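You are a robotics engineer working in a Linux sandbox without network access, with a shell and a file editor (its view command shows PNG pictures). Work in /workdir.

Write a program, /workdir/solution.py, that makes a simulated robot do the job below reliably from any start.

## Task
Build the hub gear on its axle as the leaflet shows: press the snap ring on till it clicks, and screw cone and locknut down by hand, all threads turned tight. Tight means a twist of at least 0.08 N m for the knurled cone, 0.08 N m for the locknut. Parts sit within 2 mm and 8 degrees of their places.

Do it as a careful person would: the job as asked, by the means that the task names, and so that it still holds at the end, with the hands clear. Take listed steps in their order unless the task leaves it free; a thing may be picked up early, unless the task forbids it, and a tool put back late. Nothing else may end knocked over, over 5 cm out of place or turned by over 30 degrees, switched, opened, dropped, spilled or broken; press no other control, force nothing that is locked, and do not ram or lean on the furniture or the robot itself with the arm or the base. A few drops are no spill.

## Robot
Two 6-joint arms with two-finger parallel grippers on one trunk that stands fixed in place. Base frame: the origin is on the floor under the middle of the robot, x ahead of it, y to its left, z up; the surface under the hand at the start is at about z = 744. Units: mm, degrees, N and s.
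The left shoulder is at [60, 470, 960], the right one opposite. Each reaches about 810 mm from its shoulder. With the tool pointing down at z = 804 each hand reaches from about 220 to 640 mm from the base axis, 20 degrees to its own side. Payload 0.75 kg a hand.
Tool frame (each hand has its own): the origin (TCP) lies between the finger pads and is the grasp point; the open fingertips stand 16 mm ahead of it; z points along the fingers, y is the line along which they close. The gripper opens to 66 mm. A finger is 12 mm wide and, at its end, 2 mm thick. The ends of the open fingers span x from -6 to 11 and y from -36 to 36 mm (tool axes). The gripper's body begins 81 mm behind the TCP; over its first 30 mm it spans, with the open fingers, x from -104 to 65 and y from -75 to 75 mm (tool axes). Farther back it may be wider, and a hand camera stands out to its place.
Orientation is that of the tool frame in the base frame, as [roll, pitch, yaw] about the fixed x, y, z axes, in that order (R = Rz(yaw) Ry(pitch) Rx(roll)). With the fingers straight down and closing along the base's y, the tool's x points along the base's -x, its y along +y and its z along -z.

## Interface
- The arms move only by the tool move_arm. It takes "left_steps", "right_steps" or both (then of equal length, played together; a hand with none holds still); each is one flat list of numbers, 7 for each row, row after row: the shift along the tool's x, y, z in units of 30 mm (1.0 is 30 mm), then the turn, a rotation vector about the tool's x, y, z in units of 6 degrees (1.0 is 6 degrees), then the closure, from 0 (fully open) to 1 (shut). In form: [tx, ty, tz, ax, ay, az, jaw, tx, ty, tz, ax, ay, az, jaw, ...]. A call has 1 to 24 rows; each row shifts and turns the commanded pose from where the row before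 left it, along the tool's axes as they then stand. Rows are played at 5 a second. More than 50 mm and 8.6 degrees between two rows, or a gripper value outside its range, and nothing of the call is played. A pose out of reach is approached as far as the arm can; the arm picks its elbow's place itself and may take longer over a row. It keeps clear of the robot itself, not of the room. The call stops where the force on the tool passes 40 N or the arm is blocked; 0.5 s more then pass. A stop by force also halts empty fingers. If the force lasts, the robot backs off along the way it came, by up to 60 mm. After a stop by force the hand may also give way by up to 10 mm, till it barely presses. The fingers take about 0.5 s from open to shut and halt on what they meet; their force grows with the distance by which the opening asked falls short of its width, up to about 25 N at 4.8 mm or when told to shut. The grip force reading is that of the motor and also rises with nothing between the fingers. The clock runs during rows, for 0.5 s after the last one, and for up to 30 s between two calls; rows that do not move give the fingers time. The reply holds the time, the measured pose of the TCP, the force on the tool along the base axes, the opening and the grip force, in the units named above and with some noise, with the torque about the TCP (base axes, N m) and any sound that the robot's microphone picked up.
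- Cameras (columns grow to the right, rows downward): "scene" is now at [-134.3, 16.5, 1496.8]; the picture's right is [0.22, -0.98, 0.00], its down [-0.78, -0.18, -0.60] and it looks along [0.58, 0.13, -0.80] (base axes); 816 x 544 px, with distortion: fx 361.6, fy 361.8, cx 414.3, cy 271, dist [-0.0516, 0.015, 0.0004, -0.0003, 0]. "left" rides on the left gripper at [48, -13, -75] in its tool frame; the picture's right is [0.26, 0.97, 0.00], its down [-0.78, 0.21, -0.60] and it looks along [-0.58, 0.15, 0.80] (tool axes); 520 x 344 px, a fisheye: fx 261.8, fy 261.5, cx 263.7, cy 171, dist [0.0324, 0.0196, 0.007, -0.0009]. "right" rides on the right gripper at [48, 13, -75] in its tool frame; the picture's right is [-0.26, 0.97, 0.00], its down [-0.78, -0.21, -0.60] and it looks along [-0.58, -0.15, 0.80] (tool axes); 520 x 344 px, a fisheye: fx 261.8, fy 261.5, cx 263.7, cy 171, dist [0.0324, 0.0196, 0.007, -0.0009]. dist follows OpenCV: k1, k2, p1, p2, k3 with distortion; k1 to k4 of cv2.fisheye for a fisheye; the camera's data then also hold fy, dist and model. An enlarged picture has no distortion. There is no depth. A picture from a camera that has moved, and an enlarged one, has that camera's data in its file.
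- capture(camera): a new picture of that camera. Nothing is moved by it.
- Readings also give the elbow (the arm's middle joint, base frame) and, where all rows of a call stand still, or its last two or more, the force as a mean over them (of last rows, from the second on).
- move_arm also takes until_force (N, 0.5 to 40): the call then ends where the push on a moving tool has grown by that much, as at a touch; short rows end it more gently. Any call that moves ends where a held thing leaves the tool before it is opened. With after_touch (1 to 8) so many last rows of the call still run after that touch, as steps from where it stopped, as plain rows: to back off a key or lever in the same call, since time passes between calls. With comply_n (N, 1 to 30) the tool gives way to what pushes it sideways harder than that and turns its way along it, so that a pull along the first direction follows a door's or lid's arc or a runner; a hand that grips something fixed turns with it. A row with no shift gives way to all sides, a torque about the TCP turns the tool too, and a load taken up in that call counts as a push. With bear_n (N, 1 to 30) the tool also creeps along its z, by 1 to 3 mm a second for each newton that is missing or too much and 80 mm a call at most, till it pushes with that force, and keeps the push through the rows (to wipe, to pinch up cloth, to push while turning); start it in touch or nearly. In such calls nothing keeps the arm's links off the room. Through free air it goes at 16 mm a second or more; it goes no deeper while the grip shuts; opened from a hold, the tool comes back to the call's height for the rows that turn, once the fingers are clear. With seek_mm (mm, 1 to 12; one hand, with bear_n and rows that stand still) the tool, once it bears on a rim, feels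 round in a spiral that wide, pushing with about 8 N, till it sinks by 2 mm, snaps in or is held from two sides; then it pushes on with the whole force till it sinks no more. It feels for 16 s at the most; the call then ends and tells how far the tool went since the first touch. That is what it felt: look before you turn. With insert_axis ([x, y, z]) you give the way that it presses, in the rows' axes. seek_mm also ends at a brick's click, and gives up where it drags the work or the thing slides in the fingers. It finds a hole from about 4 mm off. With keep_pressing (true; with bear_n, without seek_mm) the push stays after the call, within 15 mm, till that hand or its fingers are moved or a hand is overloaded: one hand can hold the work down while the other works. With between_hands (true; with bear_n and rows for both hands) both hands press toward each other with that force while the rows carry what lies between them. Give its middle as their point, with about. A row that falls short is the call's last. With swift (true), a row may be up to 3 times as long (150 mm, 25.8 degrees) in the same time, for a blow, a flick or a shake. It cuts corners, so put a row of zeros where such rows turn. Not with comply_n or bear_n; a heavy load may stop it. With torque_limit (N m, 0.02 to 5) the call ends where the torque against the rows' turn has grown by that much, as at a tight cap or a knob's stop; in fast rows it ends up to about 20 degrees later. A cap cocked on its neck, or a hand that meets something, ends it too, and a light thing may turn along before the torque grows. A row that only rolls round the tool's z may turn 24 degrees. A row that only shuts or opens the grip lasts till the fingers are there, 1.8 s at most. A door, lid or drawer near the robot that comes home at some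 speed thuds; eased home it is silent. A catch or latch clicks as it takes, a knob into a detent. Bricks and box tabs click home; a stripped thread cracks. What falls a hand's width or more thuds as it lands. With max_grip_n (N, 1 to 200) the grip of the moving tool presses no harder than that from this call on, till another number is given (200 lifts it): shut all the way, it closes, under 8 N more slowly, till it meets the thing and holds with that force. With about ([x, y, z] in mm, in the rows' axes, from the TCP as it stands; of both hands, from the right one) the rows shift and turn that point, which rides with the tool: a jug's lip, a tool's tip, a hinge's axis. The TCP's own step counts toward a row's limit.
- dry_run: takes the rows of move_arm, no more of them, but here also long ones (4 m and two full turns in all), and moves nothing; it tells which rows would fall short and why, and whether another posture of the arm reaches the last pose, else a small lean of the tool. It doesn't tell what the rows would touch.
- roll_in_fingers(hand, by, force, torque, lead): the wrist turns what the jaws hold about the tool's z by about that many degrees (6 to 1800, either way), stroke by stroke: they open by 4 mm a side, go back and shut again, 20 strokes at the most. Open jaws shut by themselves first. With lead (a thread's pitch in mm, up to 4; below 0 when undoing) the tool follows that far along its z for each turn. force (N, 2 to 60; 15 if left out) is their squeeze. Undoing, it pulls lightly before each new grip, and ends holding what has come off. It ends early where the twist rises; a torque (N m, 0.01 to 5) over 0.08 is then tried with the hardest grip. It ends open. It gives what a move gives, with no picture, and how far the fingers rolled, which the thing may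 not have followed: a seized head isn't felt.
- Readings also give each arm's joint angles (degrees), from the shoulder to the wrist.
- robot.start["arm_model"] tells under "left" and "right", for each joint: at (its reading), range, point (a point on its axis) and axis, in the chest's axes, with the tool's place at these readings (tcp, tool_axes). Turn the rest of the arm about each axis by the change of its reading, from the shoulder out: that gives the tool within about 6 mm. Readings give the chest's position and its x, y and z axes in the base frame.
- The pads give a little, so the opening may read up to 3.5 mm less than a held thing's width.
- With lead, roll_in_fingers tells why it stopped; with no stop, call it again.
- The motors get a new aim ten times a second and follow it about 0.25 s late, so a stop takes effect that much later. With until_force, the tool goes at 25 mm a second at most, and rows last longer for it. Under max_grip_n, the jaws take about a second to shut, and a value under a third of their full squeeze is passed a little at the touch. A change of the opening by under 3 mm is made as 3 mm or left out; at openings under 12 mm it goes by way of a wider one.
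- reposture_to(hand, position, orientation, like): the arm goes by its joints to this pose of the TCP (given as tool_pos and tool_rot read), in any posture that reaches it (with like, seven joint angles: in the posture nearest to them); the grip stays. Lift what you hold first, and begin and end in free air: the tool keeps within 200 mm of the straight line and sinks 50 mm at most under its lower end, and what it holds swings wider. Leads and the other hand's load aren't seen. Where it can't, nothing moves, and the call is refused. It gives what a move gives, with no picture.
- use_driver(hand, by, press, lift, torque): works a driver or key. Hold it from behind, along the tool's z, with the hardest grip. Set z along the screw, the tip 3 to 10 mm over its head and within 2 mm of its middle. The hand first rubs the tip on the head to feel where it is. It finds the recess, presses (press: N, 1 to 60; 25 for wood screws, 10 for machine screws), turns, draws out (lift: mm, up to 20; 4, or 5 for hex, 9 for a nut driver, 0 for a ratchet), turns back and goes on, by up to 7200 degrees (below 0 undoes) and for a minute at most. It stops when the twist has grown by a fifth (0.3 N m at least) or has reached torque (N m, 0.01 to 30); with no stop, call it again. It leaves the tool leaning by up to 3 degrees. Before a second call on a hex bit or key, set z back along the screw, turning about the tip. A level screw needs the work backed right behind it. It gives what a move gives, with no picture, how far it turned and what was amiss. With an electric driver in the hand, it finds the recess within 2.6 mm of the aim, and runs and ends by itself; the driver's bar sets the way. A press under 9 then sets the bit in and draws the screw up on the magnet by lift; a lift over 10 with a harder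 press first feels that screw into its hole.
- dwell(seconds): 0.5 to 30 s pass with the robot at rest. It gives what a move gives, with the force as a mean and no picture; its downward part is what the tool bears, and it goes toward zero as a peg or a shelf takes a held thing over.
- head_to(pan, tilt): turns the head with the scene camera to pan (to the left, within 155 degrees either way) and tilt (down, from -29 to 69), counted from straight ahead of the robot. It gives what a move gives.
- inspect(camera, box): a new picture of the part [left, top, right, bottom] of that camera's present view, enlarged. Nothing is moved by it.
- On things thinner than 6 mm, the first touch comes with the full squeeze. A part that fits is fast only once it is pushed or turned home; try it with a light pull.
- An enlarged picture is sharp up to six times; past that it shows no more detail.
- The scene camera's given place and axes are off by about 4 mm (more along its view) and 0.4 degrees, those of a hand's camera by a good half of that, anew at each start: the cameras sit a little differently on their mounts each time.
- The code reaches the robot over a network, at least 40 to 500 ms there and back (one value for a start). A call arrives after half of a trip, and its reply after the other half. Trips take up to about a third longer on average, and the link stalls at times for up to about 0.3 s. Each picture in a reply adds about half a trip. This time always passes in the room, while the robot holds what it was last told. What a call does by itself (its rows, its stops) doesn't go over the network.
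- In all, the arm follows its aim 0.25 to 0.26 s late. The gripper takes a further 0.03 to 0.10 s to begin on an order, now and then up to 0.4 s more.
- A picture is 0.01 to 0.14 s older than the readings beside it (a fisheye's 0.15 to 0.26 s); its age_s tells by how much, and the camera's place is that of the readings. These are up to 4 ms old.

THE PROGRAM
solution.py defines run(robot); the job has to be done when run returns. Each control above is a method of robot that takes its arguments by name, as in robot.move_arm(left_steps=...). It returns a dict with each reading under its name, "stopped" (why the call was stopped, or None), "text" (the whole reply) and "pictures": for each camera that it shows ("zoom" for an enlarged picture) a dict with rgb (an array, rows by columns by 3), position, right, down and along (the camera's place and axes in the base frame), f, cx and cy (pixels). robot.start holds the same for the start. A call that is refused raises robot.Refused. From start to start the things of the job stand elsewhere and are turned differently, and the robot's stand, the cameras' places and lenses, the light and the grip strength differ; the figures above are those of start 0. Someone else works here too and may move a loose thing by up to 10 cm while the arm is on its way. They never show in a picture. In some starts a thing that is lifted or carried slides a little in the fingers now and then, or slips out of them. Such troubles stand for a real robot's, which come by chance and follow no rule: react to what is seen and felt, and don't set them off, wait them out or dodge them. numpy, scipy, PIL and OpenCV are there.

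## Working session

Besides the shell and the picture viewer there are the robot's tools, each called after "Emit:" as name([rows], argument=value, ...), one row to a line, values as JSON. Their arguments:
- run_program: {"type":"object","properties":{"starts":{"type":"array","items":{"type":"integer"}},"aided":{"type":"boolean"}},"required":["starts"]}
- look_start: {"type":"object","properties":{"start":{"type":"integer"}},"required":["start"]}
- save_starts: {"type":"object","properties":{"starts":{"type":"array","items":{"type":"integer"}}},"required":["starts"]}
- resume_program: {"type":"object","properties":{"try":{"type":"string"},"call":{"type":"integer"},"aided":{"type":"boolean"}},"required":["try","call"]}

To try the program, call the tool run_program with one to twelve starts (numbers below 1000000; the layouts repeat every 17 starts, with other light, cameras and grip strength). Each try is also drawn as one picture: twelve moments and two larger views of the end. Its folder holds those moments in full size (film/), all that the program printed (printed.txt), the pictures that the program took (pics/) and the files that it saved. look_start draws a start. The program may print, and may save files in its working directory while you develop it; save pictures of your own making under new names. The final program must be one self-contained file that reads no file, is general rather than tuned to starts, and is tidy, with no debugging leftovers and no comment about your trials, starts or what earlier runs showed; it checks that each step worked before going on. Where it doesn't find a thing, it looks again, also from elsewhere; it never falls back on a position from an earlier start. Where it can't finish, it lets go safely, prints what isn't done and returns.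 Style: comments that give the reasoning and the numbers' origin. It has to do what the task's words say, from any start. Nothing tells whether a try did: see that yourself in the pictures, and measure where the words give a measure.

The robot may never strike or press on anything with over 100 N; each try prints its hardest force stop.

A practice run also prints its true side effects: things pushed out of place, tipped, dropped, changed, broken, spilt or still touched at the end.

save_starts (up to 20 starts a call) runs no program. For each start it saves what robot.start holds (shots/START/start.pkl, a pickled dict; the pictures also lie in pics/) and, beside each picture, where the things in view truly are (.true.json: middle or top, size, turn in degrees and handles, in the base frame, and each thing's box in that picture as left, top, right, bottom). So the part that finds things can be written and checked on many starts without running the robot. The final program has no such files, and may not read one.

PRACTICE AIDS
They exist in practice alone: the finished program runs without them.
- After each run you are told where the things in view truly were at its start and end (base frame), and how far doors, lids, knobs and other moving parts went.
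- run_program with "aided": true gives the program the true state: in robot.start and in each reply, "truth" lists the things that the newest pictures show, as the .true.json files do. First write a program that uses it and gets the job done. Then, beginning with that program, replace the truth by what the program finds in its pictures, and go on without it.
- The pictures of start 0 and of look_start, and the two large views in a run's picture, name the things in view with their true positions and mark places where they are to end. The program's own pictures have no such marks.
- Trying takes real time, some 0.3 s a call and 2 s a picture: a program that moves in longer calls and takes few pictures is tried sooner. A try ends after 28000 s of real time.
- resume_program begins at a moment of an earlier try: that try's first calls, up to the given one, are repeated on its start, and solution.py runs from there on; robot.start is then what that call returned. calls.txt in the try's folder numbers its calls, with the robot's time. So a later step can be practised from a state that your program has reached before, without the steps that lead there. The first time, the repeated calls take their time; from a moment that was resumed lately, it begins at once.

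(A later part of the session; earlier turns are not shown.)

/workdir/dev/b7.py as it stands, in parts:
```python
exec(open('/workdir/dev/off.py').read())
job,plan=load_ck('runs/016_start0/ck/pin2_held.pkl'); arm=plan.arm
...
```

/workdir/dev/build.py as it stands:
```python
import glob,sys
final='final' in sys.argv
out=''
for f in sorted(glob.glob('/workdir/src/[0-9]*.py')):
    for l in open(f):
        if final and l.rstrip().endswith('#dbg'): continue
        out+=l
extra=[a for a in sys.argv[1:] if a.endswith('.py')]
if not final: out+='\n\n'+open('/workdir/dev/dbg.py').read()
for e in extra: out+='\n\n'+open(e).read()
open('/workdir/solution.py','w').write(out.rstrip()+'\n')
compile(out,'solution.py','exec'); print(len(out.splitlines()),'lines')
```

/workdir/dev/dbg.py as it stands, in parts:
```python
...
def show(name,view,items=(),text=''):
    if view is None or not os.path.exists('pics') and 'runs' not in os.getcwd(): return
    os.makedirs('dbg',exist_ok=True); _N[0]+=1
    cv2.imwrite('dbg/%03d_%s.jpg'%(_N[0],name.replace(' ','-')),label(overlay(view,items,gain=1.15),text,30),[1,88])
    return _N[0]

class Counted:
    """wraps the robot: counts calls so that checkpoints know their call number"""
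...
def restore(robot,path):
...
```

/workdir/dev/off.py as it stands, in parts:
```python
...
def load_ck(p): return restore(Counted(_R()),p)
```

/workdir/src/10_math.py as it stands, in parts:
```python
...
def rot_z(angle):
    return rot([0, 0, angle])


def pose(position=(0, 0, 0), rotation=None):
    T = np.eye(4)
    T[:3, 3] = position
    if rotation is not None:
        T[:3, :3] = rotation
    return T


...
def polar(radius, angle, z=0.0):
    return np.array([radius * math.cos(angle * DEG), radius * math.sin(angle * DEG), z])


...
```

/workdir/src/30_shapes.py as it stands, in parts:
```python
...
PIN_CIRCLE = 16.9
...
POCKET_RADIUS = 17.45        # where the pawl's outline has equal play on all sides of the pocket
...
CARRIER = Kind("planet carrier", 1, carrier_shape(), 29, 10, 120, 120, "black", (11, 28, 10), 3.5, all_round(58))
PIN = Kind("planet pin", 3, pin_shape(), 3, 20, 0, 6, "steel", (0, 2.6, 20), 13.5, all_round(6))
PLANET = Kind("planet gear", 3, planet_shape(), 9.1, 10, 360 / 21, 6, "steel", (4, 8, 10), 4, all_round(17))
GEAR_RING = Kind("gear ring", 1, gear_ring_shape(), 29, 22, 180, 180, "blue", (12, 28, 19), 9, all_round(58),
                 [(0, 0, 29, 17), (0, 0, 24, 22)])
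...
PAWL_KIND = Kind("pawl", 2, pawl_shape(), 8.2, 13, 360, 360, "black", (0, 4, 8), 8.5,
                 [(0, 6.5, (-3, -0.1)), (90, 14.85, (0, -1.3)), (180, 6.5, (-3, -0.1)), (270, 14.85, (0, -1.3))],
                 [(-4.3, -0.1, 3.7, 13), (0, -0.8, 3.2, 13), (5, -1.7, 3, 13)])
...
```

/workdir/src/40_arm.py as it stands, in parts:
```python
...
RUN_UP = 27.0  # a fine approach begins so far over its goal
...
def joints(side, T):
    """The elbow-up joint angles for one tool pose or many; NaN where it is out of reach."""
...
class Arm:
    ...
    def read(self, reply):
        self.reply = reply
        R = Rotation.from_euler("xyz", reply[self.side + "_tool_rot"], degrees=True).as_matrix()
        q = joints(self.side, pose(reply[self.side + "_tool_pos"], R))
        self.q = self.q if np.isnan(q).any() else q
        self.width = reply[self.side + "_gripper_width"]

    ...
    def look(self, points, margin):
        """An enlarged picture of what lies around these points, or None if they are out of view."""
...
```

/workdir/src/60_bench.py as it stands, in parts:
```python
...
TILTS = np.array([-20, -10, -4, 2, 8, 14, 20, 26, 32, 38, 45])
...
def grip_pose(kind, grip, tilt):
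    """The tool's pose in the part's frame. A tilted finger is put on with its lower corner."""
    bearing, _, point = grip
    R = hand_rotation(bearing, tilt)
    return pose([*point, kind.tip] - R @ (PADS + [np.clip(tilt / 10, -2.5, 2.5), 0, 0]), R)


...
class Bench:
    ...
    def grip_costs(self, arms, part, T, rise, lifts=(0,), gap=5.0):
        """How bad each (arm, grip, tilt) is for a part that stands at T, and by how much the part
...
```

```bash
cd /workdir; cut -c1-170 runs/027_start0/printed.txt | head -150
```

```text
[2.6]
  pick bronze clutch left cost 2.6 b 186 tilt 2 turn 90 lift 2.0 score 0.64 [287.66  95.1  747.56] 13 [0.04 0.05 0.16 0.21 0.23 0.18]
    approach [ 0.5 -0.2  0.2] [ 0.2 -0.  -0.2] [ 0.1 -0.1 -0.1] [0.4 0.4 0.4] elbow 87 [ 0.22 -0.14  1.  ]
    shut: short 0.4 width 20.8 of 22 24.9 [ 0.66  0.86 -0.01 -0.04 -0.09  0.31]
    held [ 0.85  0.08  0.27  1.36 -0.31  4.04] 0.80 0.74 w 20.8 [0.03 0.03 0.08 0.13 0.16 0.12]
== checkpoint clutch_held call 469
    held [ 0.01  0.01 -0.11  0.02  0.    0.03] 0.79 0.77 w 20.8 [0.04 0.03 0.07 0.15 0.13 0.13]
    stand [-0.33  0.1  -0.02 -0.19 -0.15  0.03] 0.78 188
    approach [-0.4  0.8  0.7] [ 0.5 -0.6  0.5] [-0.1 -0.1 -0.1] [-0.   0.   0.2] elbow 71 [-0.06  0.14  1.  ]
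[[50.8 48.3 43.8 39.4 34.9 30.6 27.1 23.  19.5 16.  11.9  7.5  4.6]
 [-0.   0.1  0.3  0.5  0.4  0.1  0.2  0.2  0.1  0.1  0.3  0.1 -0. ]
 [ 0.1  0.1 -0.2 -0.2 -0.7 -0.3 -0.4 -0.2 -0.2 -0.3 -0.6 -0.5 -0.5]
 [ 0.2 -0.3  0.1 -0.1  0.2  1.   0.4  1.   1.   0.4  0.1  1.6  3.6]]
    attempt 0: short 8.2
    held [ 0.02 -0.01 -0.02 -0.06  0.04 -0.04] 0.74 0.71 w 20.8 [0.05 0.04 0.09 0.18 0.15 0.13]
    stand [-0.25 -0.03 -0.12 -0.21 -0.13 -0.04] 0.82 121
    miss [-0.9  -0.19 10.59 -0.58  0.41]
    approach [ 1.  -0.4  0.3] [-0.   0.6  1.2] [0.6 0.6 0.7] [-0.1  0.1  0.2] elbow 71 [-0.06  0.14  1.  ]
[[50.8 48.3 43.8 39.5 35.1 30.8 26.3 21.8 18.3 13.8 10.1  5.6  3.9]
 [ 0.   0.  -0.1 -0.1 -0.1 -0.2 -0.1 -0.1  0.1 -0.1 -0.1 -0.1  0.1]
 [ 0.1 -0.1 -0.1 -0.4 -0.3 -0.1 -0.3 -0.4 -0.1 -0.1 -0.3 -0.6 -0.8]
 [ 0.2 -0.2  0.2  0.1  0.2 -0.6 -0.2  1.  -0.1  0.8 -0.2  2.8  4.2]]
    attempt 1: short 8.1
    held [ 0.01  0.01 -0.02 -0.06  0.02  0.02] 0.77 0.67 w 20.8 [0.05 0.04 0.09 0.18 0.15 0.13]
    stand [-0.27 -0.1  -0.05 -0.05 -0.02  0.02] 0.66 92
    miss [-0.86 -0.18 10.35 -0.62  0.36]
    approach [ 0.8 -0.2  1.3] [ 0.2 -0.2  1. ] [-0.1 -0.  -0.2] [-0.3 -0.2 -0.3] elbow 70 [-0.06  0.14  1.  ]
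[[50.8 48.3 43.8 39.3 34.8 30.4 26.3 21.9 17.4 13.1  8.7  5.2  3.7]
 [-0.4 -0.3 -0.3 -0.2 -0.3 -0.2 -0.2 -0.2 -0.1 -0.1  0.  -0.2 -0.1]
 [ 0.1 -0.2 -0.  -0.1  0.  -0.4  0.1 -0.1 -0.  -0.1  0.1 -0.2 -0.3]
 [-0.3 -0.6 -0.8 -0.6  0.1  0.4  0.1 -0.1  0.2  0.1  1.   2.9  4.2]]
    attempt 2: short 7.9
    held [ 0.02  0.01 -0.02 -0.05  0.05  0.01] 0.76 0.72 w 20.8 [0.05 0.04 0.09 0.18 0.15 0.13]
    stand [-0.17  0.11  0.23 -0.05 -0.07 -0.03] 0.82 113
    miss [-0.88 -0.6   9.86 -0.43 -0.02]
    approach [ 0.2 -0.3  1.4] [0.2 0.4 0.3] [0.6 0.4 0.1] [-0.7  0.   0. ] elbow 71 [-0.06  0.14  1.  ]
[[50.8 48.3 45.  40.9 37.2 33.8 29.5 26.  22.4 17.9 13.5  9.   4.9  2.8]
 [-0.5 -0.4 -0.3 -0.3 -0.3 -0.1 -0.3 -0.2 -0.1 -0.1 -0.   0.   0.2  0.3]
 [ 0.6 -0.  -0.2 -0.1 -0.1 -0.5 -0.6 -0.2 -0.4 -0.1 -0.4 -0.4 -0.5 -0.8]
 [ 0.   1.2  0.3  0.9  1.   0.3  0.9  0.9 -0.1  0.1  0.   0.4  2.4  3.9]]
    attempt 3: short 6.7
    held [-0.01  0.01  0.02 -0.09 -0.01  0.01] 0.77 0.71 w 20.8 [0.05 0.04 0.09 0.18 0.15 0.13]
    stand [-0.02  0.24  0.18 -0.05 -0.06 -0.03] 0.82 117
    miss [-0.75 -0.73  8.91 -0.31  0.  ]
    approach [-0.5 -0.2  0.2] [-0.6  0.3  0.4] [0.5 0.7 0.4] [ 0.6 -0.3  0.2] elbow 70 [-0.06  0.14  1.  ]
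[[50.8 48.3 44.9 41.3 37.3 33.5 29.5 25.5 21.  16.6 12.1  7.8  3.6  2. ]
 [ 0.1 -0.4 -0.3 -0.1  0.1 -0.3 -0.2 -0.2 -0.1 -0.1  0.  -0.3 -0.   0. ]
 [-0.6 -0.8 -1.1 -0.8 -1.  -0.7 -0.7 -0.5 -0.8 -0.6 -0.8 -0.8 -0.8 -0.8]
 [ 0.2  1.1  0.9  0.5  0.7  0.5  0.4 -0.2  0.1 -0.1  0.2  0.3  2.9  4.3]]
    attempt 4: short 6.3
    held [ 0.01  0.01 -0.02 -0.06 -0.   -0.01] 0.78 0.72 w 20.8 [0.05 0.04 0.09 0.17 0.15 0.13]
    stand [-0.03  0.2   0.19 -0.04 -0.06 -0.01] 0.82 117
    miss [-0.75 -0.72  8.75  0.11  0.05]
    approach [0.5 0.  0.4] [0.3 0.6 1.2] [ 0.1 -0.5 -0.5] [-0.5  0.4  0.6] elbow 70 [-0.06  0.14  1.  ]
[[50.8 48.3 43.8 39.4 35.5 31.4 26.9 22.7 18.3 14.4 10.1  5.9  1.4  0. ]
 [-0.  -0.   0.2  0.1 -0.3 -0.2 -0.1 -0.3 -0.3 -0.2 -0.2 -0.  -0.2 -0. ]
 [ 0.6 -0.1 -0.2 -0.6 -0.5 -0.4 -0.8 -0.3 -0.3 -0.6 -0.5 -0.6 -0.5 -0.6]
 [ 0.6 -0.3  0.1  0.6  0.4 -0.1  0.3  0.1  0.6  0.2  0.3 -0.1  0.6  1.8]]
    attempt 5: short 1.8
    at release [-0.1  -0.34  4.   -0.19 -0.18 90.14] z 65.99770956021462
    built bronze clutch [-1.09  0.54 -3.8   0.24 -0.22  0.18] 0.68 [0.07 0.06 0.12 0.28 0.25 0.14]
    after [-1.19  0.2   0.2  -0.18 -0.54 90.32] z 62.198073694738355
== checkpoint clutch call 596
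t 64.51971769332886
[2.3]
  pick ball ring left cost 2.3 b 330 tilt 8 turn 24 lift 0.0 score 0.73 [479.82  78.68 746.24] 0 [0.06 0.05 0.09 0.18 0.15 6.  ]
    approach [ 1.4 -0.3  2.2] [-0.1  0.1  0.5] [-0.1  0.5  0.7] [0.4 0.5 0.5] elbow 61 [0.13 0.07 1.  ]
    shut: short 0.5 width 57.4 of 58 25.3 [ 0.57 -0.03  0.33 -0.01 -0.06  0.02]
    held [-0.36  0.29 -0.02 -0.04  0.02 -0.02] 0.71 0.72 w 57.4 [0.06 0.03 0.06 0.12 0.11 4.  ]
== checkpoint ball_held call 607
STOPPED stopped in row 4 (left hand): the held thing left the tool; the commanded pose is now the measured one time_s: 702.1
left_tool_pos: [480.3, 78.8, 884.9]
left_tool_rot: [178.9, 7.0, 147.0]
left_ft_force: [-0.2, -0.8, -2.8]
left_torque: [-0.01, -0.05, 0.04]
left_gripper_width: 0.0
left_finger_force: 19.5
left_joint angles: [43.8, 45.1, 0.0, 53.9, -2.5, 74.4, 11.4]
left_elbow: [243.9, 294.1, 1129.9]
rig
Traceback (most recent call last):
  File "solution.py", line 1639, in run
    for k,n in ((CLUTCH,'clutch'),(BALL_RING,'ball'),(CAGE,'cage2'),(DRIVER,'driver'),(DUST_RING,'dust'),(SPROCKET,'sprocket'),(SNAP_RING,'snap')): do(robot,job,k,n)
                                                                                                                                                    ~~^^^^^^^^^^^^^^^
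  File "solution.py", line 1631, in do
    short=job.place(plan)
  File "solution.py", line 1522, in place
    self.travel(arm, shifted(self.aim(plan), (seat.mouth + RUN_UP) * UP))
    ~~~~~~~~~~~^^^^^^^^^^^^^^^^^^^^^^^^^^^^^^^^^^^^^^^^^^^^^^^^^^^^^^^^^^
  File "solution.py", line 1288, in travel
    arm.go(path + [end] + arm.line(goal, last, 20), opening, rest)
    ~~~~~~^^^^^^^^^^^^^^^^^^^^^^^^^^^^^^^^^^^^^^^^^^^^^^^^^^^^^^^^
  File "solution.py", line 795, in go
    self.send([self.lead(q) for q in path], opening, rest)
    ~~~~~~~~~^^^^^^^^^^^^^^^^^^^^^^^^^^^^^^^^^^^^^^^^^^^^^
  File "solution.py", line 761, in send
    raise Trouble(f"the {self.side} arm was stopped: {self.reply['stopped']}")
<run_path>.Trouble: the left arm was stopped: stopped in row 4 (left hand): the held thing left the tool; the commanded pose is now the measured one
```

```bash
cd /workdir; ls runs/027_start0/dbg; cat dev/mont.py; tail -12 runs/027_start0/calls.txt | cut -c1-250; python3 - <<'E'
import cv2,glob,numpy as np
fs=sorted(glob.glob('runs/027_start0/dbg/*'))
ims=[cv2.resize(cv2.imread(fs[i]),(520,400)) for i in (2,4,5,6,12,14)]
cv2.imwrite('m0.png',np.vstack([np.hstack(ims[:3]),np.hstack(ims[3:])]))
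E
```

```text
001_far-bronze-clutch.jpg
002_held-bronze-clutch.jpg
003_held-bronze-clutch.jpg
004_stand.jpg
005_held-bronze-clutch.jpg
006_stand.jpg
007_held-bronze-clutch.jpg
008_stand.jpg
009_held-bronze-clutch.jpg
010_stand.jpg
011_held-bronze-clutch.jpg
012_stand.jpg
013_held-bronze-clutch.jpg
014_stand.jpg
015_built-bronze-clutch.jpg
016_far-ball-ring.jpg
017_held-ball-ring.jpg
import sys,cv2,numpy as np
# usage: mont.py out cols width files...
out,cols,w=sys.argv[1],int(sys.argv[2]),int(sys.argv[3])
ims=[]
for f in sys.argv[4:]:
    im=cv2.imread(f)
    if im is None: continue
    h=int(round(w*im.shape[0]/im.shape[1])); im=cv2.resize(im,(w,h),interpolation=cv2.INTER_AREA if w<im.shape[1] else cv2.INTER_CUBIC)
    cv2.putText(im,f.split('/')[-1][:-4],(3,14),0,0.45,(0,0,0),3); cv2.putText(im,f.split('/')[-1][:-4],(3,14),0,0.45,(0,255,255),1); ims.append(im)
H=max(i.shape[0] for i in ims)
ims=[cv2.copyMakeBorder(i,0,H-i.shape[0],0,0,0) for i in ims]
while len(ims)%cols: ims.append(ims[0]*0)
cv2.imwrite(out,np.vstack([np.hstack(ims[i:i+cols]) for i in range(0,len(ims),cols)]))
597 691.3 s move_arm
598 692.7 s move_arm
599 692.8 s inspect
600 694.1 s move_arm
601 695.1 s move_arm
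602 695.9 s move_arm
603 696.6 s move_arm
604 697.4 s move_arm
605 698.9 s move_arm
606 700.6 s move_arm
607 700.7 s inspect
608 702.1 s move_arm
```

View /workdir/m0.png

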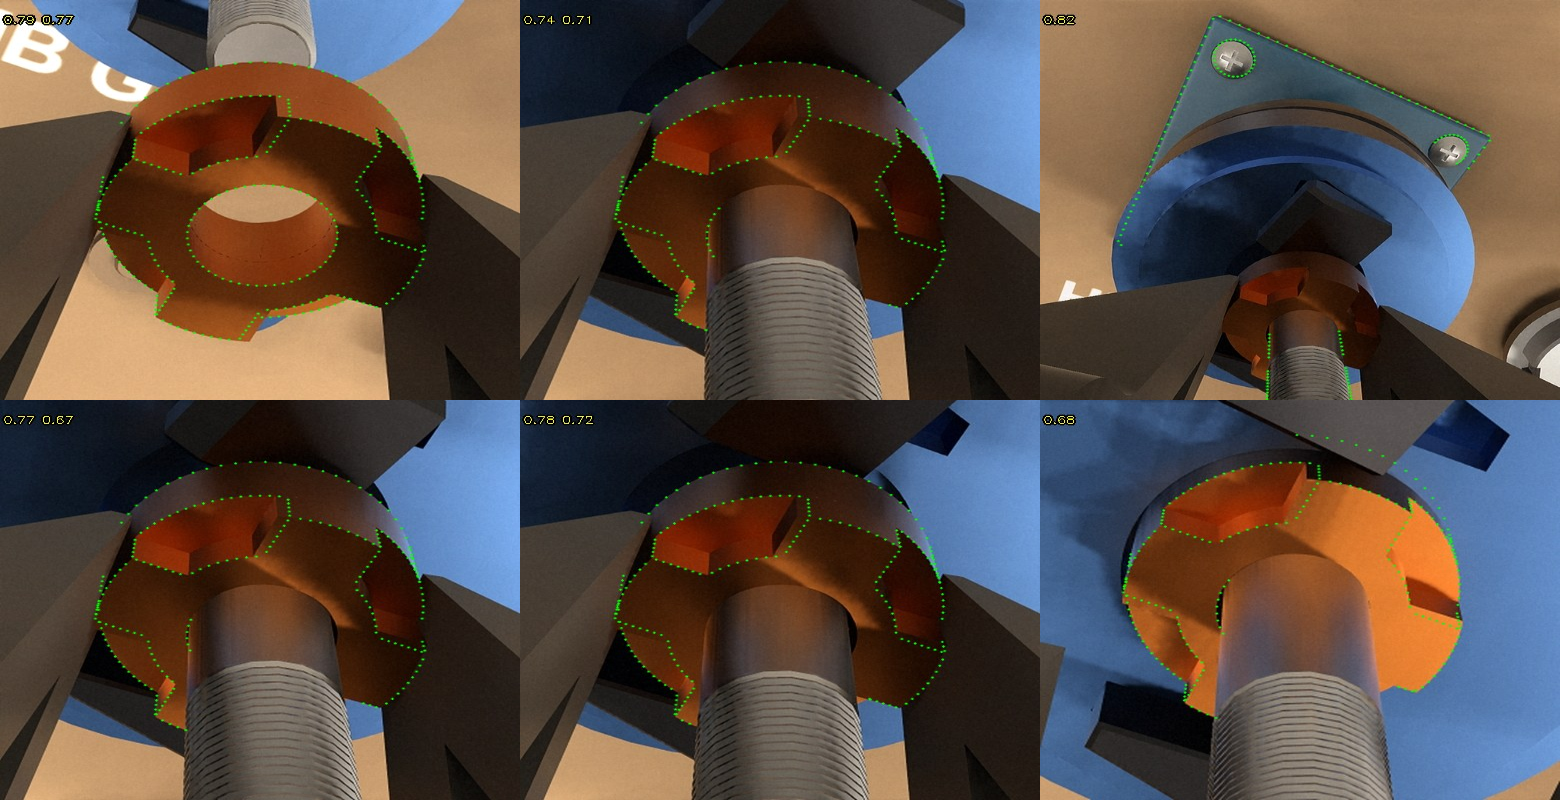

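```bash
cd /workdir; python3 dev/mont.py m0.png 2 800 runs/027_start0/dbg/004_stand.jpg runs/027_start0/dbg/006_stand.jpg runs/027_start0/dbg/014_stand.jpg $(ls runs/026_start0/dbg/*built-pawl* | head -1)
```

```text
(no output)
```

View /workdir/m0.png

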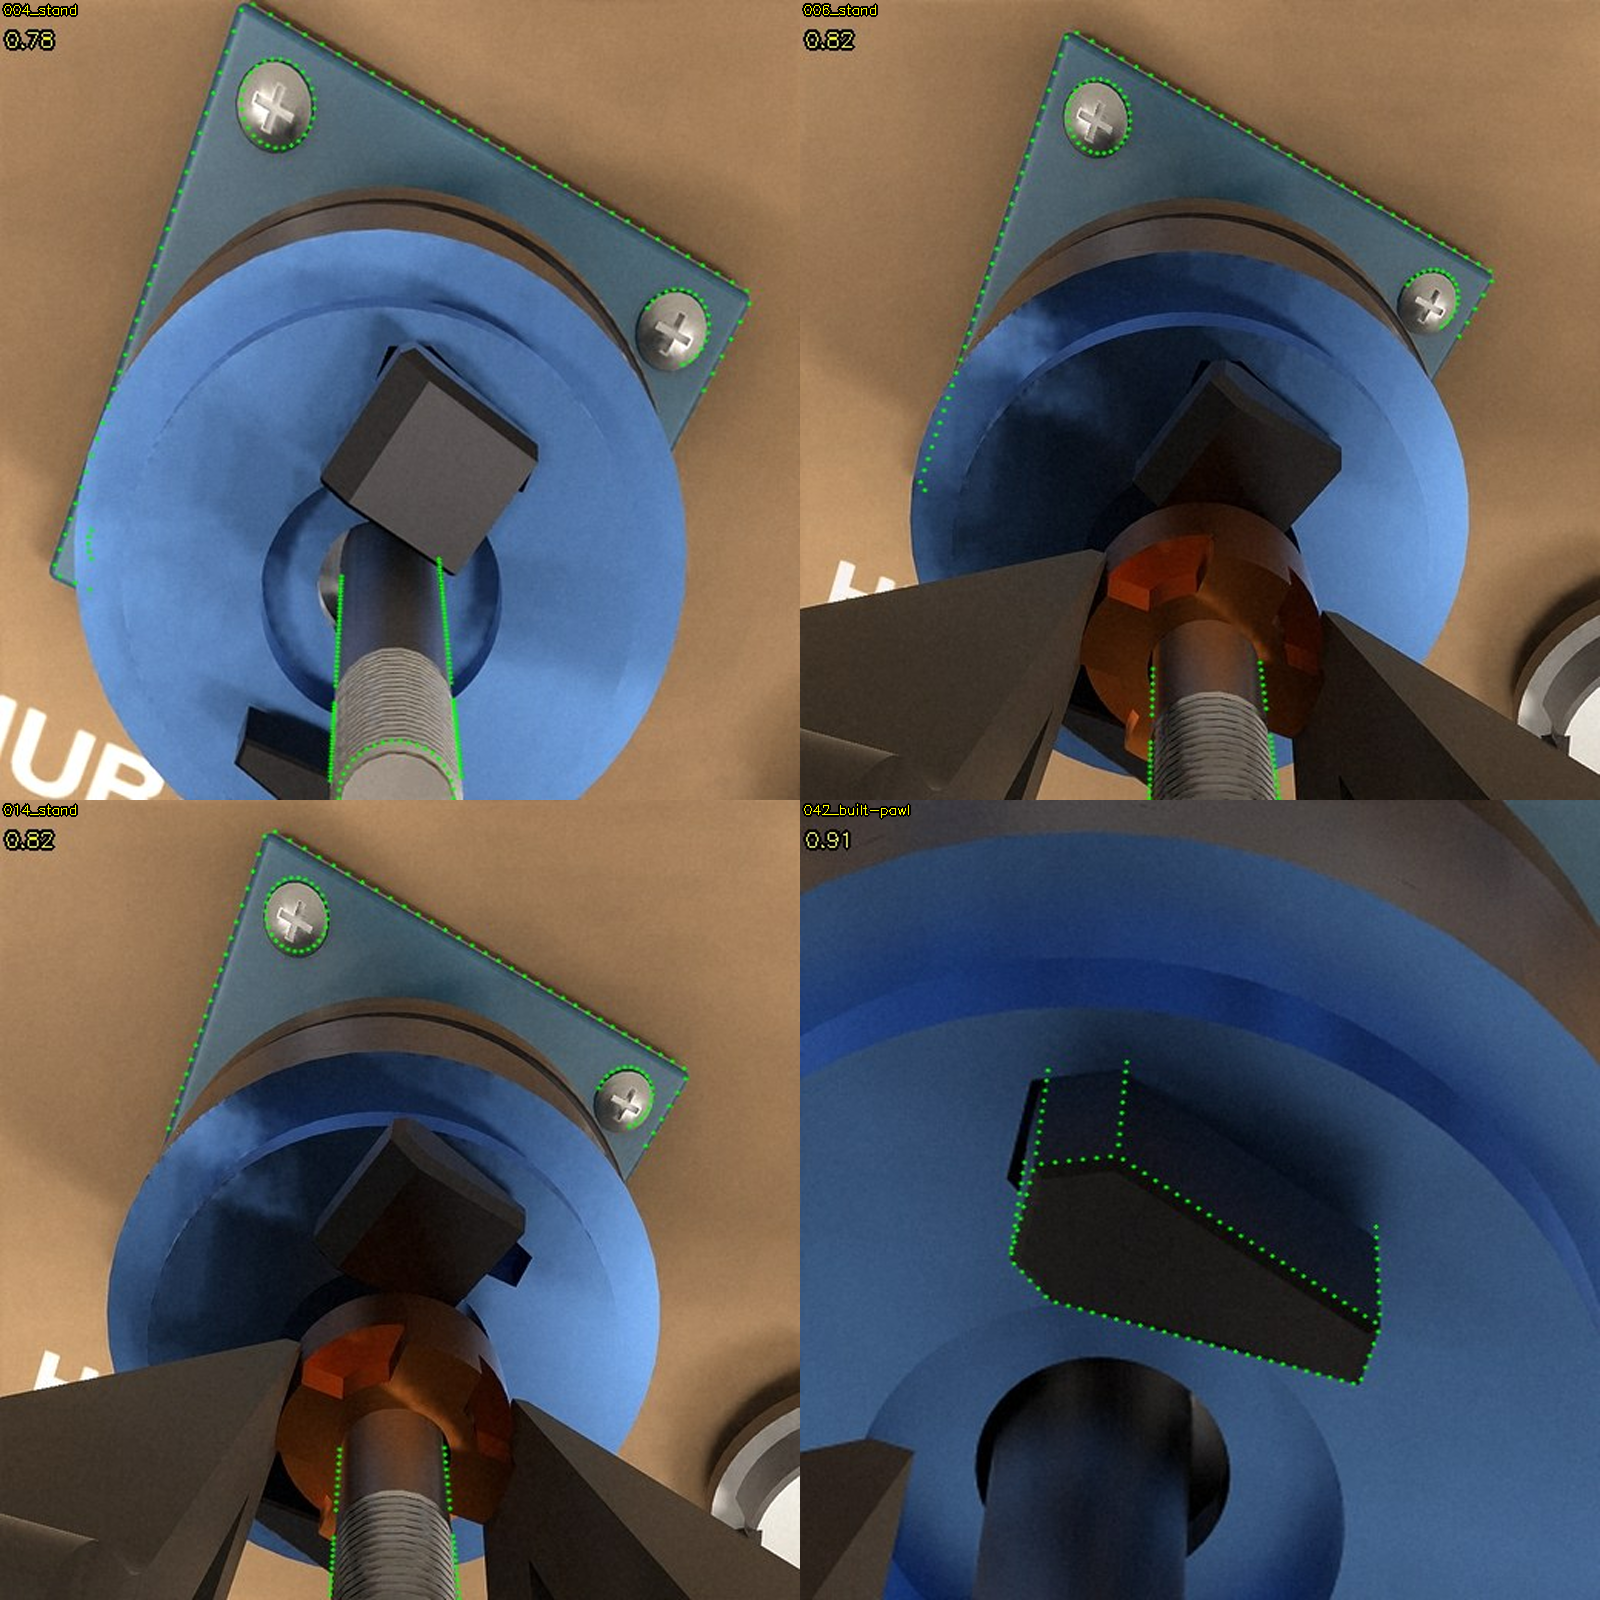

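```bash
cd /workdir; ls runs/027_start0/film runs/027_start0/pics | head -40; sed -n 450,475p runs/027_start0/calls.txt; sed -n 450,460p runs/026_start0/calls.txt; ls runs/027_start0
```

```text
runs/027_start0/film:
00_180s.png
01_202s.png
02_237s.png
03_264s.png
04_300s.png
05_352s.png
06_391s.png
07_458s.png
08_508s.png
09_565s.png
10_660s.png
11_702s.png

runs/027_start0/pics:
504_zoom.json
504_zoom.png
509_zoom.json
509_zoom.png
517_zoom.json
517_zoom.png
519_zoom.json
519_zoom.png
520_zoom.json
520_zoom.png
539_zoom.json
539_zoom.png
540_zoom.json
540_zoom.png
559_zoom.json
559_zoom.png
560_zoom.json
560_zoom.png
580_zoom.json
580_zoom.png
581_zoom.json
581_zoom.png
601_zoom.json
601_zoom.png
602_zoom.json
450 551.7 s move_arm
451 552.5 s move_arm
452 553.3 s move_arm
453 554.0 s move_arm
454 554.8 s move_arm
455 556.5 s move_arm
456 558.3 s move_arm
457 558.4 s inspect
458 564.5 s move_arm
459 565.7 s move_arm
460 571.1 s move_arm
461 571.2 s inspect
462 573.2 s move_arm
463 574.2 s move_arm
464 575.0 s move_arm
465 575.8 s move_arm
466 576.5 s move_arm
467 577.5 s move_arm
468 579.3 s move_arm
469 579.3 s inspect
470 583.8 s move_arm
471 583.9 s inspect
472 584.0 s inspect
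473 584.9 s move_arm
474 585.9 s move_arm
475 586.6 s move_arm
450 552.1 s move_arm
451 552.9 s move_arm
452 553.7 s move_arm
453 554.5 s move_arm
454 555.3 s move_arm
455 556.6 s move_arm
456 558.4 s move_arm
457 558.4 s inspect
calls.txt
ck
dbg
film
film.png
pics
printed.txt
solution.py
```

View /workdir/runs/027_start0/film.png

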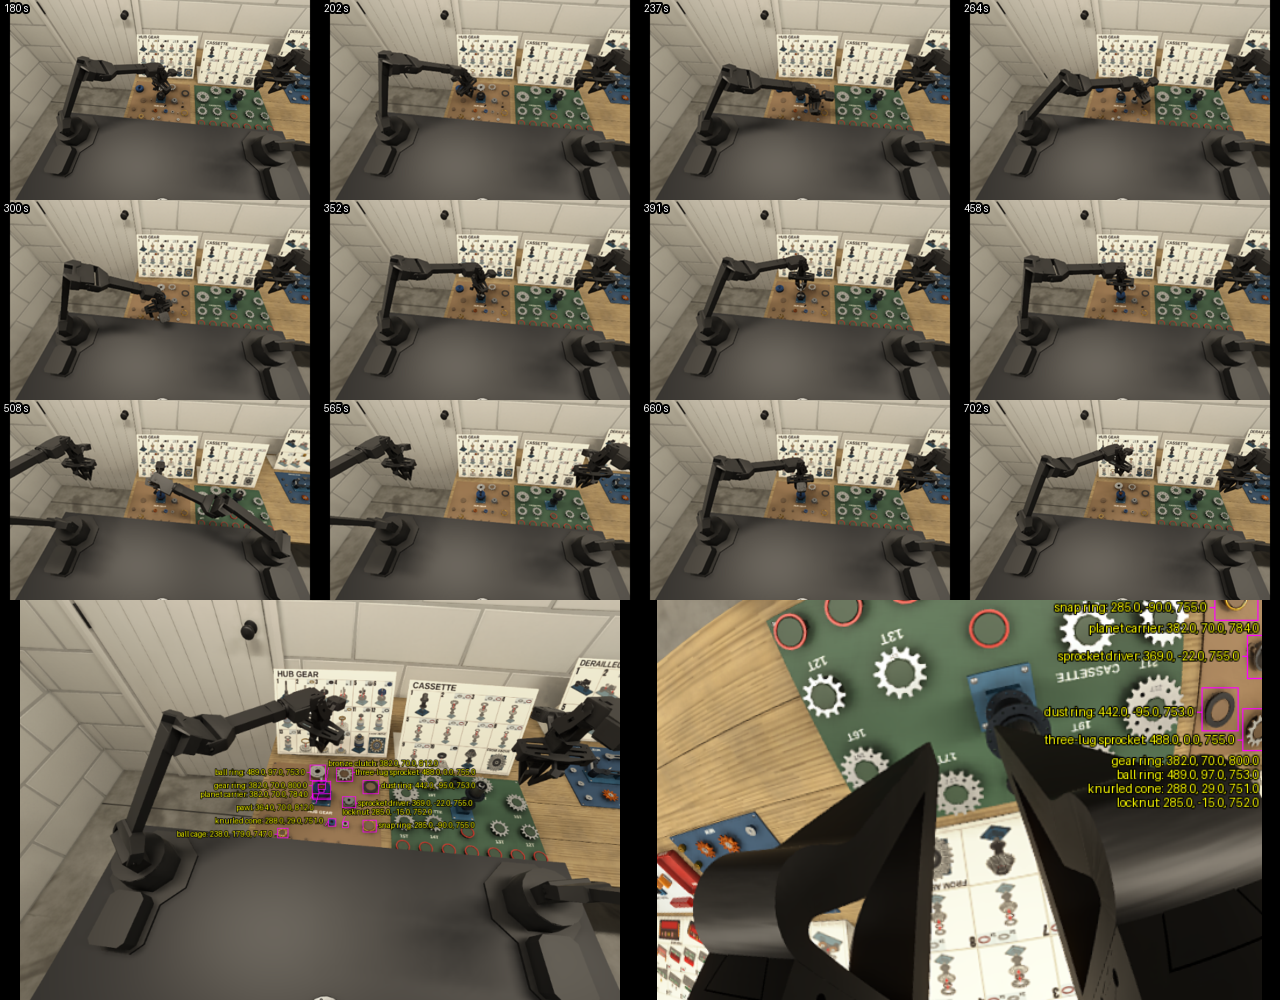

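```bash
cd /workdir; cat > dev/x9.py <<'E'
def run(robot):
    robot=Counted(robot); job=restore(robot,'/workdir/runs/026_start0/ck/pawl2.pkl')
    arm=job.arms[1]; p=[p for p in job.bench.parts if p.kind is PAWL_KIND][1]
    show('now',arm.look(p.T[:3,3],25),[(PAWL_KIND.shape,p.T)])
E
python3 dev/build.py dev/seq.py dev/x9.py
```

```text
1640 lines
```

Emit:
resume_program(try="026_start0", call=457)

```text
start 0: the program ran to its end; ended at 559 s after 1 calls; force stops 0; side effects: none; picture: runs/028_start0/film.png
truly, at the start (base frame, mm): ball cage middle [253.0, 239.0, 747.0], turned -91.0 degrees; ball cage middle [238.0, 179.0, 747.0], turned -112.0 degrees; planet carrier middle [360.0, 188.0, 753.0], turned -90.0 degrees; planet pin middle [277.0, -48.0, 754.0], turned -105.0 degrees; planet gear middle [222.0, 102.0, 753.0], turned -90.0 degrees; planet pin middle [360.0, -78.0, 754.0], turned -37.0 degrees; planet gear middle [238.0, 68.0, 749.0], turned -84.0 degrees; planet pin middle [361.0, 133.0, 754.0], turned 157.0 degrees; planet gear middle [236.0, -52.0, 749.0], turned -104.0 degrees; gear ring middle [452.0, 230.0, 755.0], turned -98.0 degrees; pawl middle [327.0, 36.0, 750.0], turned 143.0 degrees; pawl middle [331.0, -78.0, 750.0], turned -73.0 degrees; bronze clutch middle [286.0, 95.0, 752.0], turned -105.0 degrees; ball ring middle [477.0, 79.0, 753.0], turned -89.0 degrees; sprocket driver middle [369.0, -22.0, 755.0], turned -86.0 degrees; dust ring middle [442.0, -95.0, 753.0], turned -90.0 degrees
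truly, at the end (base frame, mm): ball cage middle [238.0, 179.0, 747.0], turned -112.0 degrees; planet carrier middle [382.0, 70.0, 784.0], turned 151.0 degrees; gear ring middle [381.0, 71.0, 800.0], turned -88.0 degrees; pawl middle [364.0, 70.0, 812.0], turned 92.0 degrees; pawl middle [394.0, 72.0, 814.0], turned -101.0 degrees; bronze clutch middle [286.0, 95.0, 752.0], turned -105.0 degrees; ball ring middle [477.0, 79.0, 753.0], turned -89.0 degrees; sprocket driver middle [369.0, -22.0, 755.0], turned -86.0 degrees; dust ring middle [442.0, -95.0, 753.0], turned -90.0 degrees; three-lug sprocket middle [488.0, 0.0, 755.0], turned -90.0 degrees; snap ring middle [285.0, -90.0, 755.0], turned -90.0 degrees; knurled cone middle [288.0, 29.0, 751.0], turned -80.0 degrees; locknut middle [285.0, -15.0, 752.0], turned -90.0 degrees; leaflet middle [681.0, 58.0, 873.0], turned -87.0 degrees; twenty-one-tooth cog middle [420.0, -214.0, 761.0], turned -90.0 degrees; fifteen-tooth cog middle [308.0, -202.0, 761.0], turned -90.0 degrees
```

```bash
cd /workdir; python3 dev/mont.py m0.png 2 500 runs/028_start0/dbg/001_now.jpg $(ls runs/026_start0/dbg/*built-pawl* | tail -1)
```

```text
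(no output)
```

View /workdir/m0.png

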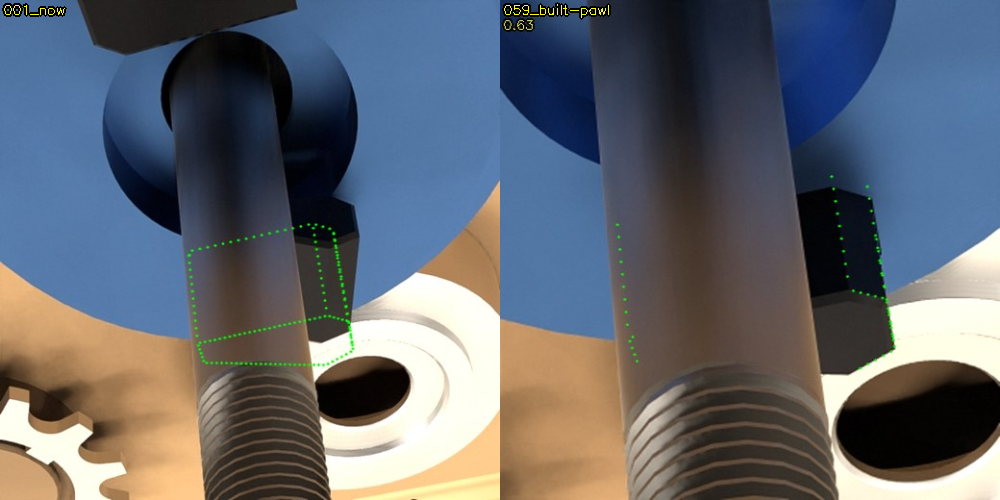

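```bash
cd /workdir
cat dev/off.py dev/truth.py dev/core.py; cat > dev/c6.py <<'E'
exec(open('/workdir/dev/off.py').read())
import collections
job=load_ck('runs/026_start0/ck/pin1.pkl')
for a in job.arms: a.errors=a.errors*0
cnt=collections.Counter()
AX=[(383,70),(433,-130),(483,-130),(383,-30),(433,70),(483,-80),(433,-30),(533,-130),(483,-30)]
for ax in AX:
    A=pose([*ax,746]); b=Bench(A); P=lambda k,i=0:[p for p in b.parts if p.kind is k][i]
    def put(p,T): p.T=T; p.built=True
    C=A@pose([0,0,35],rot_z(-90)); put(P(CARRIER),C); out=[]
    def rep(part,T,mouth,lifts):
        c,l=b.grip_costs(job.arms,part,T,mouth+RUN_UP,lifts,3)
        if part.kind is PAWL_KIND: c[:,::2]=np.inf
        a,g,t=np.unravel_index(c.argmin(),c.shape); tool=T@grip_pose(part.kind,part.kind.grips[g],TILTS[t])
        return f"{c.min():4.1f}{job.arms[a].side[0]} e{joints(job.arms[a].side,tool)[2]:3.0f} t{TILTS[t]:3d} l{l[g,t]:.0f}"
    for k in range(3): put(P(PIN,k),C@pose(polar(PIN_CIRCLE,90+120*k,3)))
    for k in range(3): out.append(rep(P(PIN,k),P(PIN,k).T,7,(0,2,4)))
    for k in range(3): out.append(rep(P(PLANET,k),C@pose(polar(PIN_CIRCLE,90+120*k,10)),13,(0,2,4)))
    G=A@pose([0,0,45],rot_z(-90)); put(P(GEAR_RING),G)
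    for a in (0,180): out.append(rep(P(PAWL_KIND),G@pose(rotation=rot_z(a))@pose([0,POCKET_RADIUS,17]),5,(0,1)))
    print(ax,' | '.join(out))
E
python3 dev/c6.py
```

```text
exec(open('/workdir/dev/core.py').read())
class _R: start={}; Refused=Exception
def load_ck(p): return restore(Counted(_R()),p)
import re,json,glob,numpy as np
def truth(s):
    out=[]
    for f in glob.glob(f'/workdir/shots/{s%17}/pics/*.true.json'):
        d=json.load(open(f)); d=d if isinstance(d,list) else d.get('things',[])
        for t in d:
            if not any(t['name']==o['name'] and t['centre']==o['centre'] for o in out): out.append(t)
    return out
import glob,os
for _f in sorted(glob.glob('/workdir/src/[0-9]*.py'))+['/workdir/dev/dbg.py']:
    exec(compile(open(_f).read(),_f,'exec'))
(383, 70)  2.9l e 66 t -4 l0 |  2.6l e 99 t 20 l2 |  2.6l e 65 t 20 l2 |  1.4l e 71 t  2 l0 |  1.5l e 81 t  2 l0 |  1.4l e 73 t  2 l0 |  1.3l e 71 t  2 l0 |  1.1l e 80 t -4 l0
(433, -130)  2.8r e 68 t -4 l0 |  2.5r e 74 t 20 l2 |  2.6r e100 t 20 l2 |  1.4r e 74 t  2 l0 |  1.4r e 77 t  2 l0 |  1.5r e 84 t  2 l0 |  1.2r e 67 t -4 l0 |  1.1r e 85 t -4 l0
(483, -130)  3.3r e 50 t -4 l0 |  2.7r e 61 t 20 l2 |  2.5r e 89 t 20 l2 |  1.6r e 66 t  8 l0 |  1.6r e 62 t  2 l0 |  1.6r e 78 t  8 l0 |  1.4r e 65 t  8 l0 |  1.2r e 72 t -4 l0
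(383, -30)  3.3r e 51 t -4 l0 |  2.5l e 76 t 20 l2 |  2.6r e 91 t 20 l2 |  1.6r e 64 t  8 l0 |  1.7r e 59 t  2 l0 |  1.6r e 78 t  8 l0 |  1.5r e 63 t  8 l0 |  1.2r e 69 t -4 l0
(433, 70)  3.4l e 49 t -4 l0 |  2.5l e 89 t 20 l2 |  2.9r e 60 t 26 l2 |  1.6l e 64 t  8 l0 |  1.6l e 78 t  8 l0 |  1.7l e 59 t  2 l0 |  1.5l e 63 t  8 l0 |  1.2l e 69 t -4 l0
(483, -80)  5.6r e 40 t  2 l0 |  3.2l e 61 t 38 l0 |  2.5r e 81 t 20 l2 |  2.1r e 51 t  8 l0 |  2.2r e 48 t  8 l0 |  1.7r e 75 t 14 l0 |  1.8r e 58 t 14 l0 |  1.3r e 65 t-10 l0
(433, -30)  5.7r e 40 t  2 l0 |  2.6l e 65 t 20 l2 |  2.5r e 80 t 20 l2 |  2.1r e 49 t  8 l0 |  2.0l e 65 t 20 l0 |  1.7r e 75 t 14 l0 |  1.9r e 56 t 14 l0 |  1.4r e 64 t 14 l0
(533, -130)  6.3r e 33 t  2 l0 |  3.4r e 47 t 20 l2 |  2.5r e 79 t 20 l2 |  2.1r e 56 t 14 l0 |  2.5r e 42 t  8 l0 |  1.7r e 71 t 14 l0 |  1.9r e 56 t 14 l0 |  1.4r e 67 t 14 l0
(483, -30)  infl enan t-20 l0 |  2.9l e 60 t 26 l2 |  2.6r e 71 t 20 l2 |  2.8r e 55 t 26 l0 |  2.5l e 60 t 26 l0 |  1.9r e 61 t 14 l0 |  2.5r e 46 t 20 l0 |  1.8r e 50 t 14 l0
```

```bash
cd /workdir; grep "built planet carrier" runs/026_start0/printed.txt | cut -c1-120; ls runs/026_start0/dbg | grep carrier; cp $(ls runs/026_start0/dbg/*built-planet-carrier* | sed -n 4p) m0.jpg; python3 -c "
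import cv2; im=cv2.imread('m0.jpg'); print(im.shape); cv2.imwrite('m0.png',im)"
```

```text
    built planet carrier [-0.85  0.43 -0.55  0.08 -0.13 -0.11] 0.90 [0.03 0.04 0.09 0.24 0.24 0.09]
    built planet carrier [ 0.42 -0.17  0.42  0.4  -0.28  0.33] 0.90 [0.04 0.04 0.1  0.25 0.24 0.11]
    built planet carrier [ 0.47  0.17  0.24 -0.32  0.06 -0.98] 0.93 [0.04 0.05 0.08 0.14 0.12 0.12]
    built planet carrier [-1.13  0.12  0.35 -0.25 -0.67  0.17] 0.97 [0.06 0.03 0.09 0.14 0.12 0.17]
    built planet carrier [ 0.13 -0.25 -0.67 -0.02  0.01 -0.2 ] 0.94 [0.03 0.03 0.1  0.21 0.24 0.37]
    built planet carrier [ 0.8   0.02 -0.39  0.29  0.33  0.  ] 0.88 [0.04 0.04 0.13 0.19 0.19 0.43]
    built planet carrier [ 0.27  0.32 -0.08 -0.1   0.02  0.05] 0.97 [0.04 0.04 0.12 0.26 0.28 0.97]
004_built-planet-carrier.jpg
006_built-planet-carrier.jpg
011_built-planet-carrier.jpg
016_built-planet-carrier.jpg
021_built-planet-carrier.jpg
026_built-planet-carrier.jpg
031_built-planet-carrier.jpg
(520, 520, 3)
```

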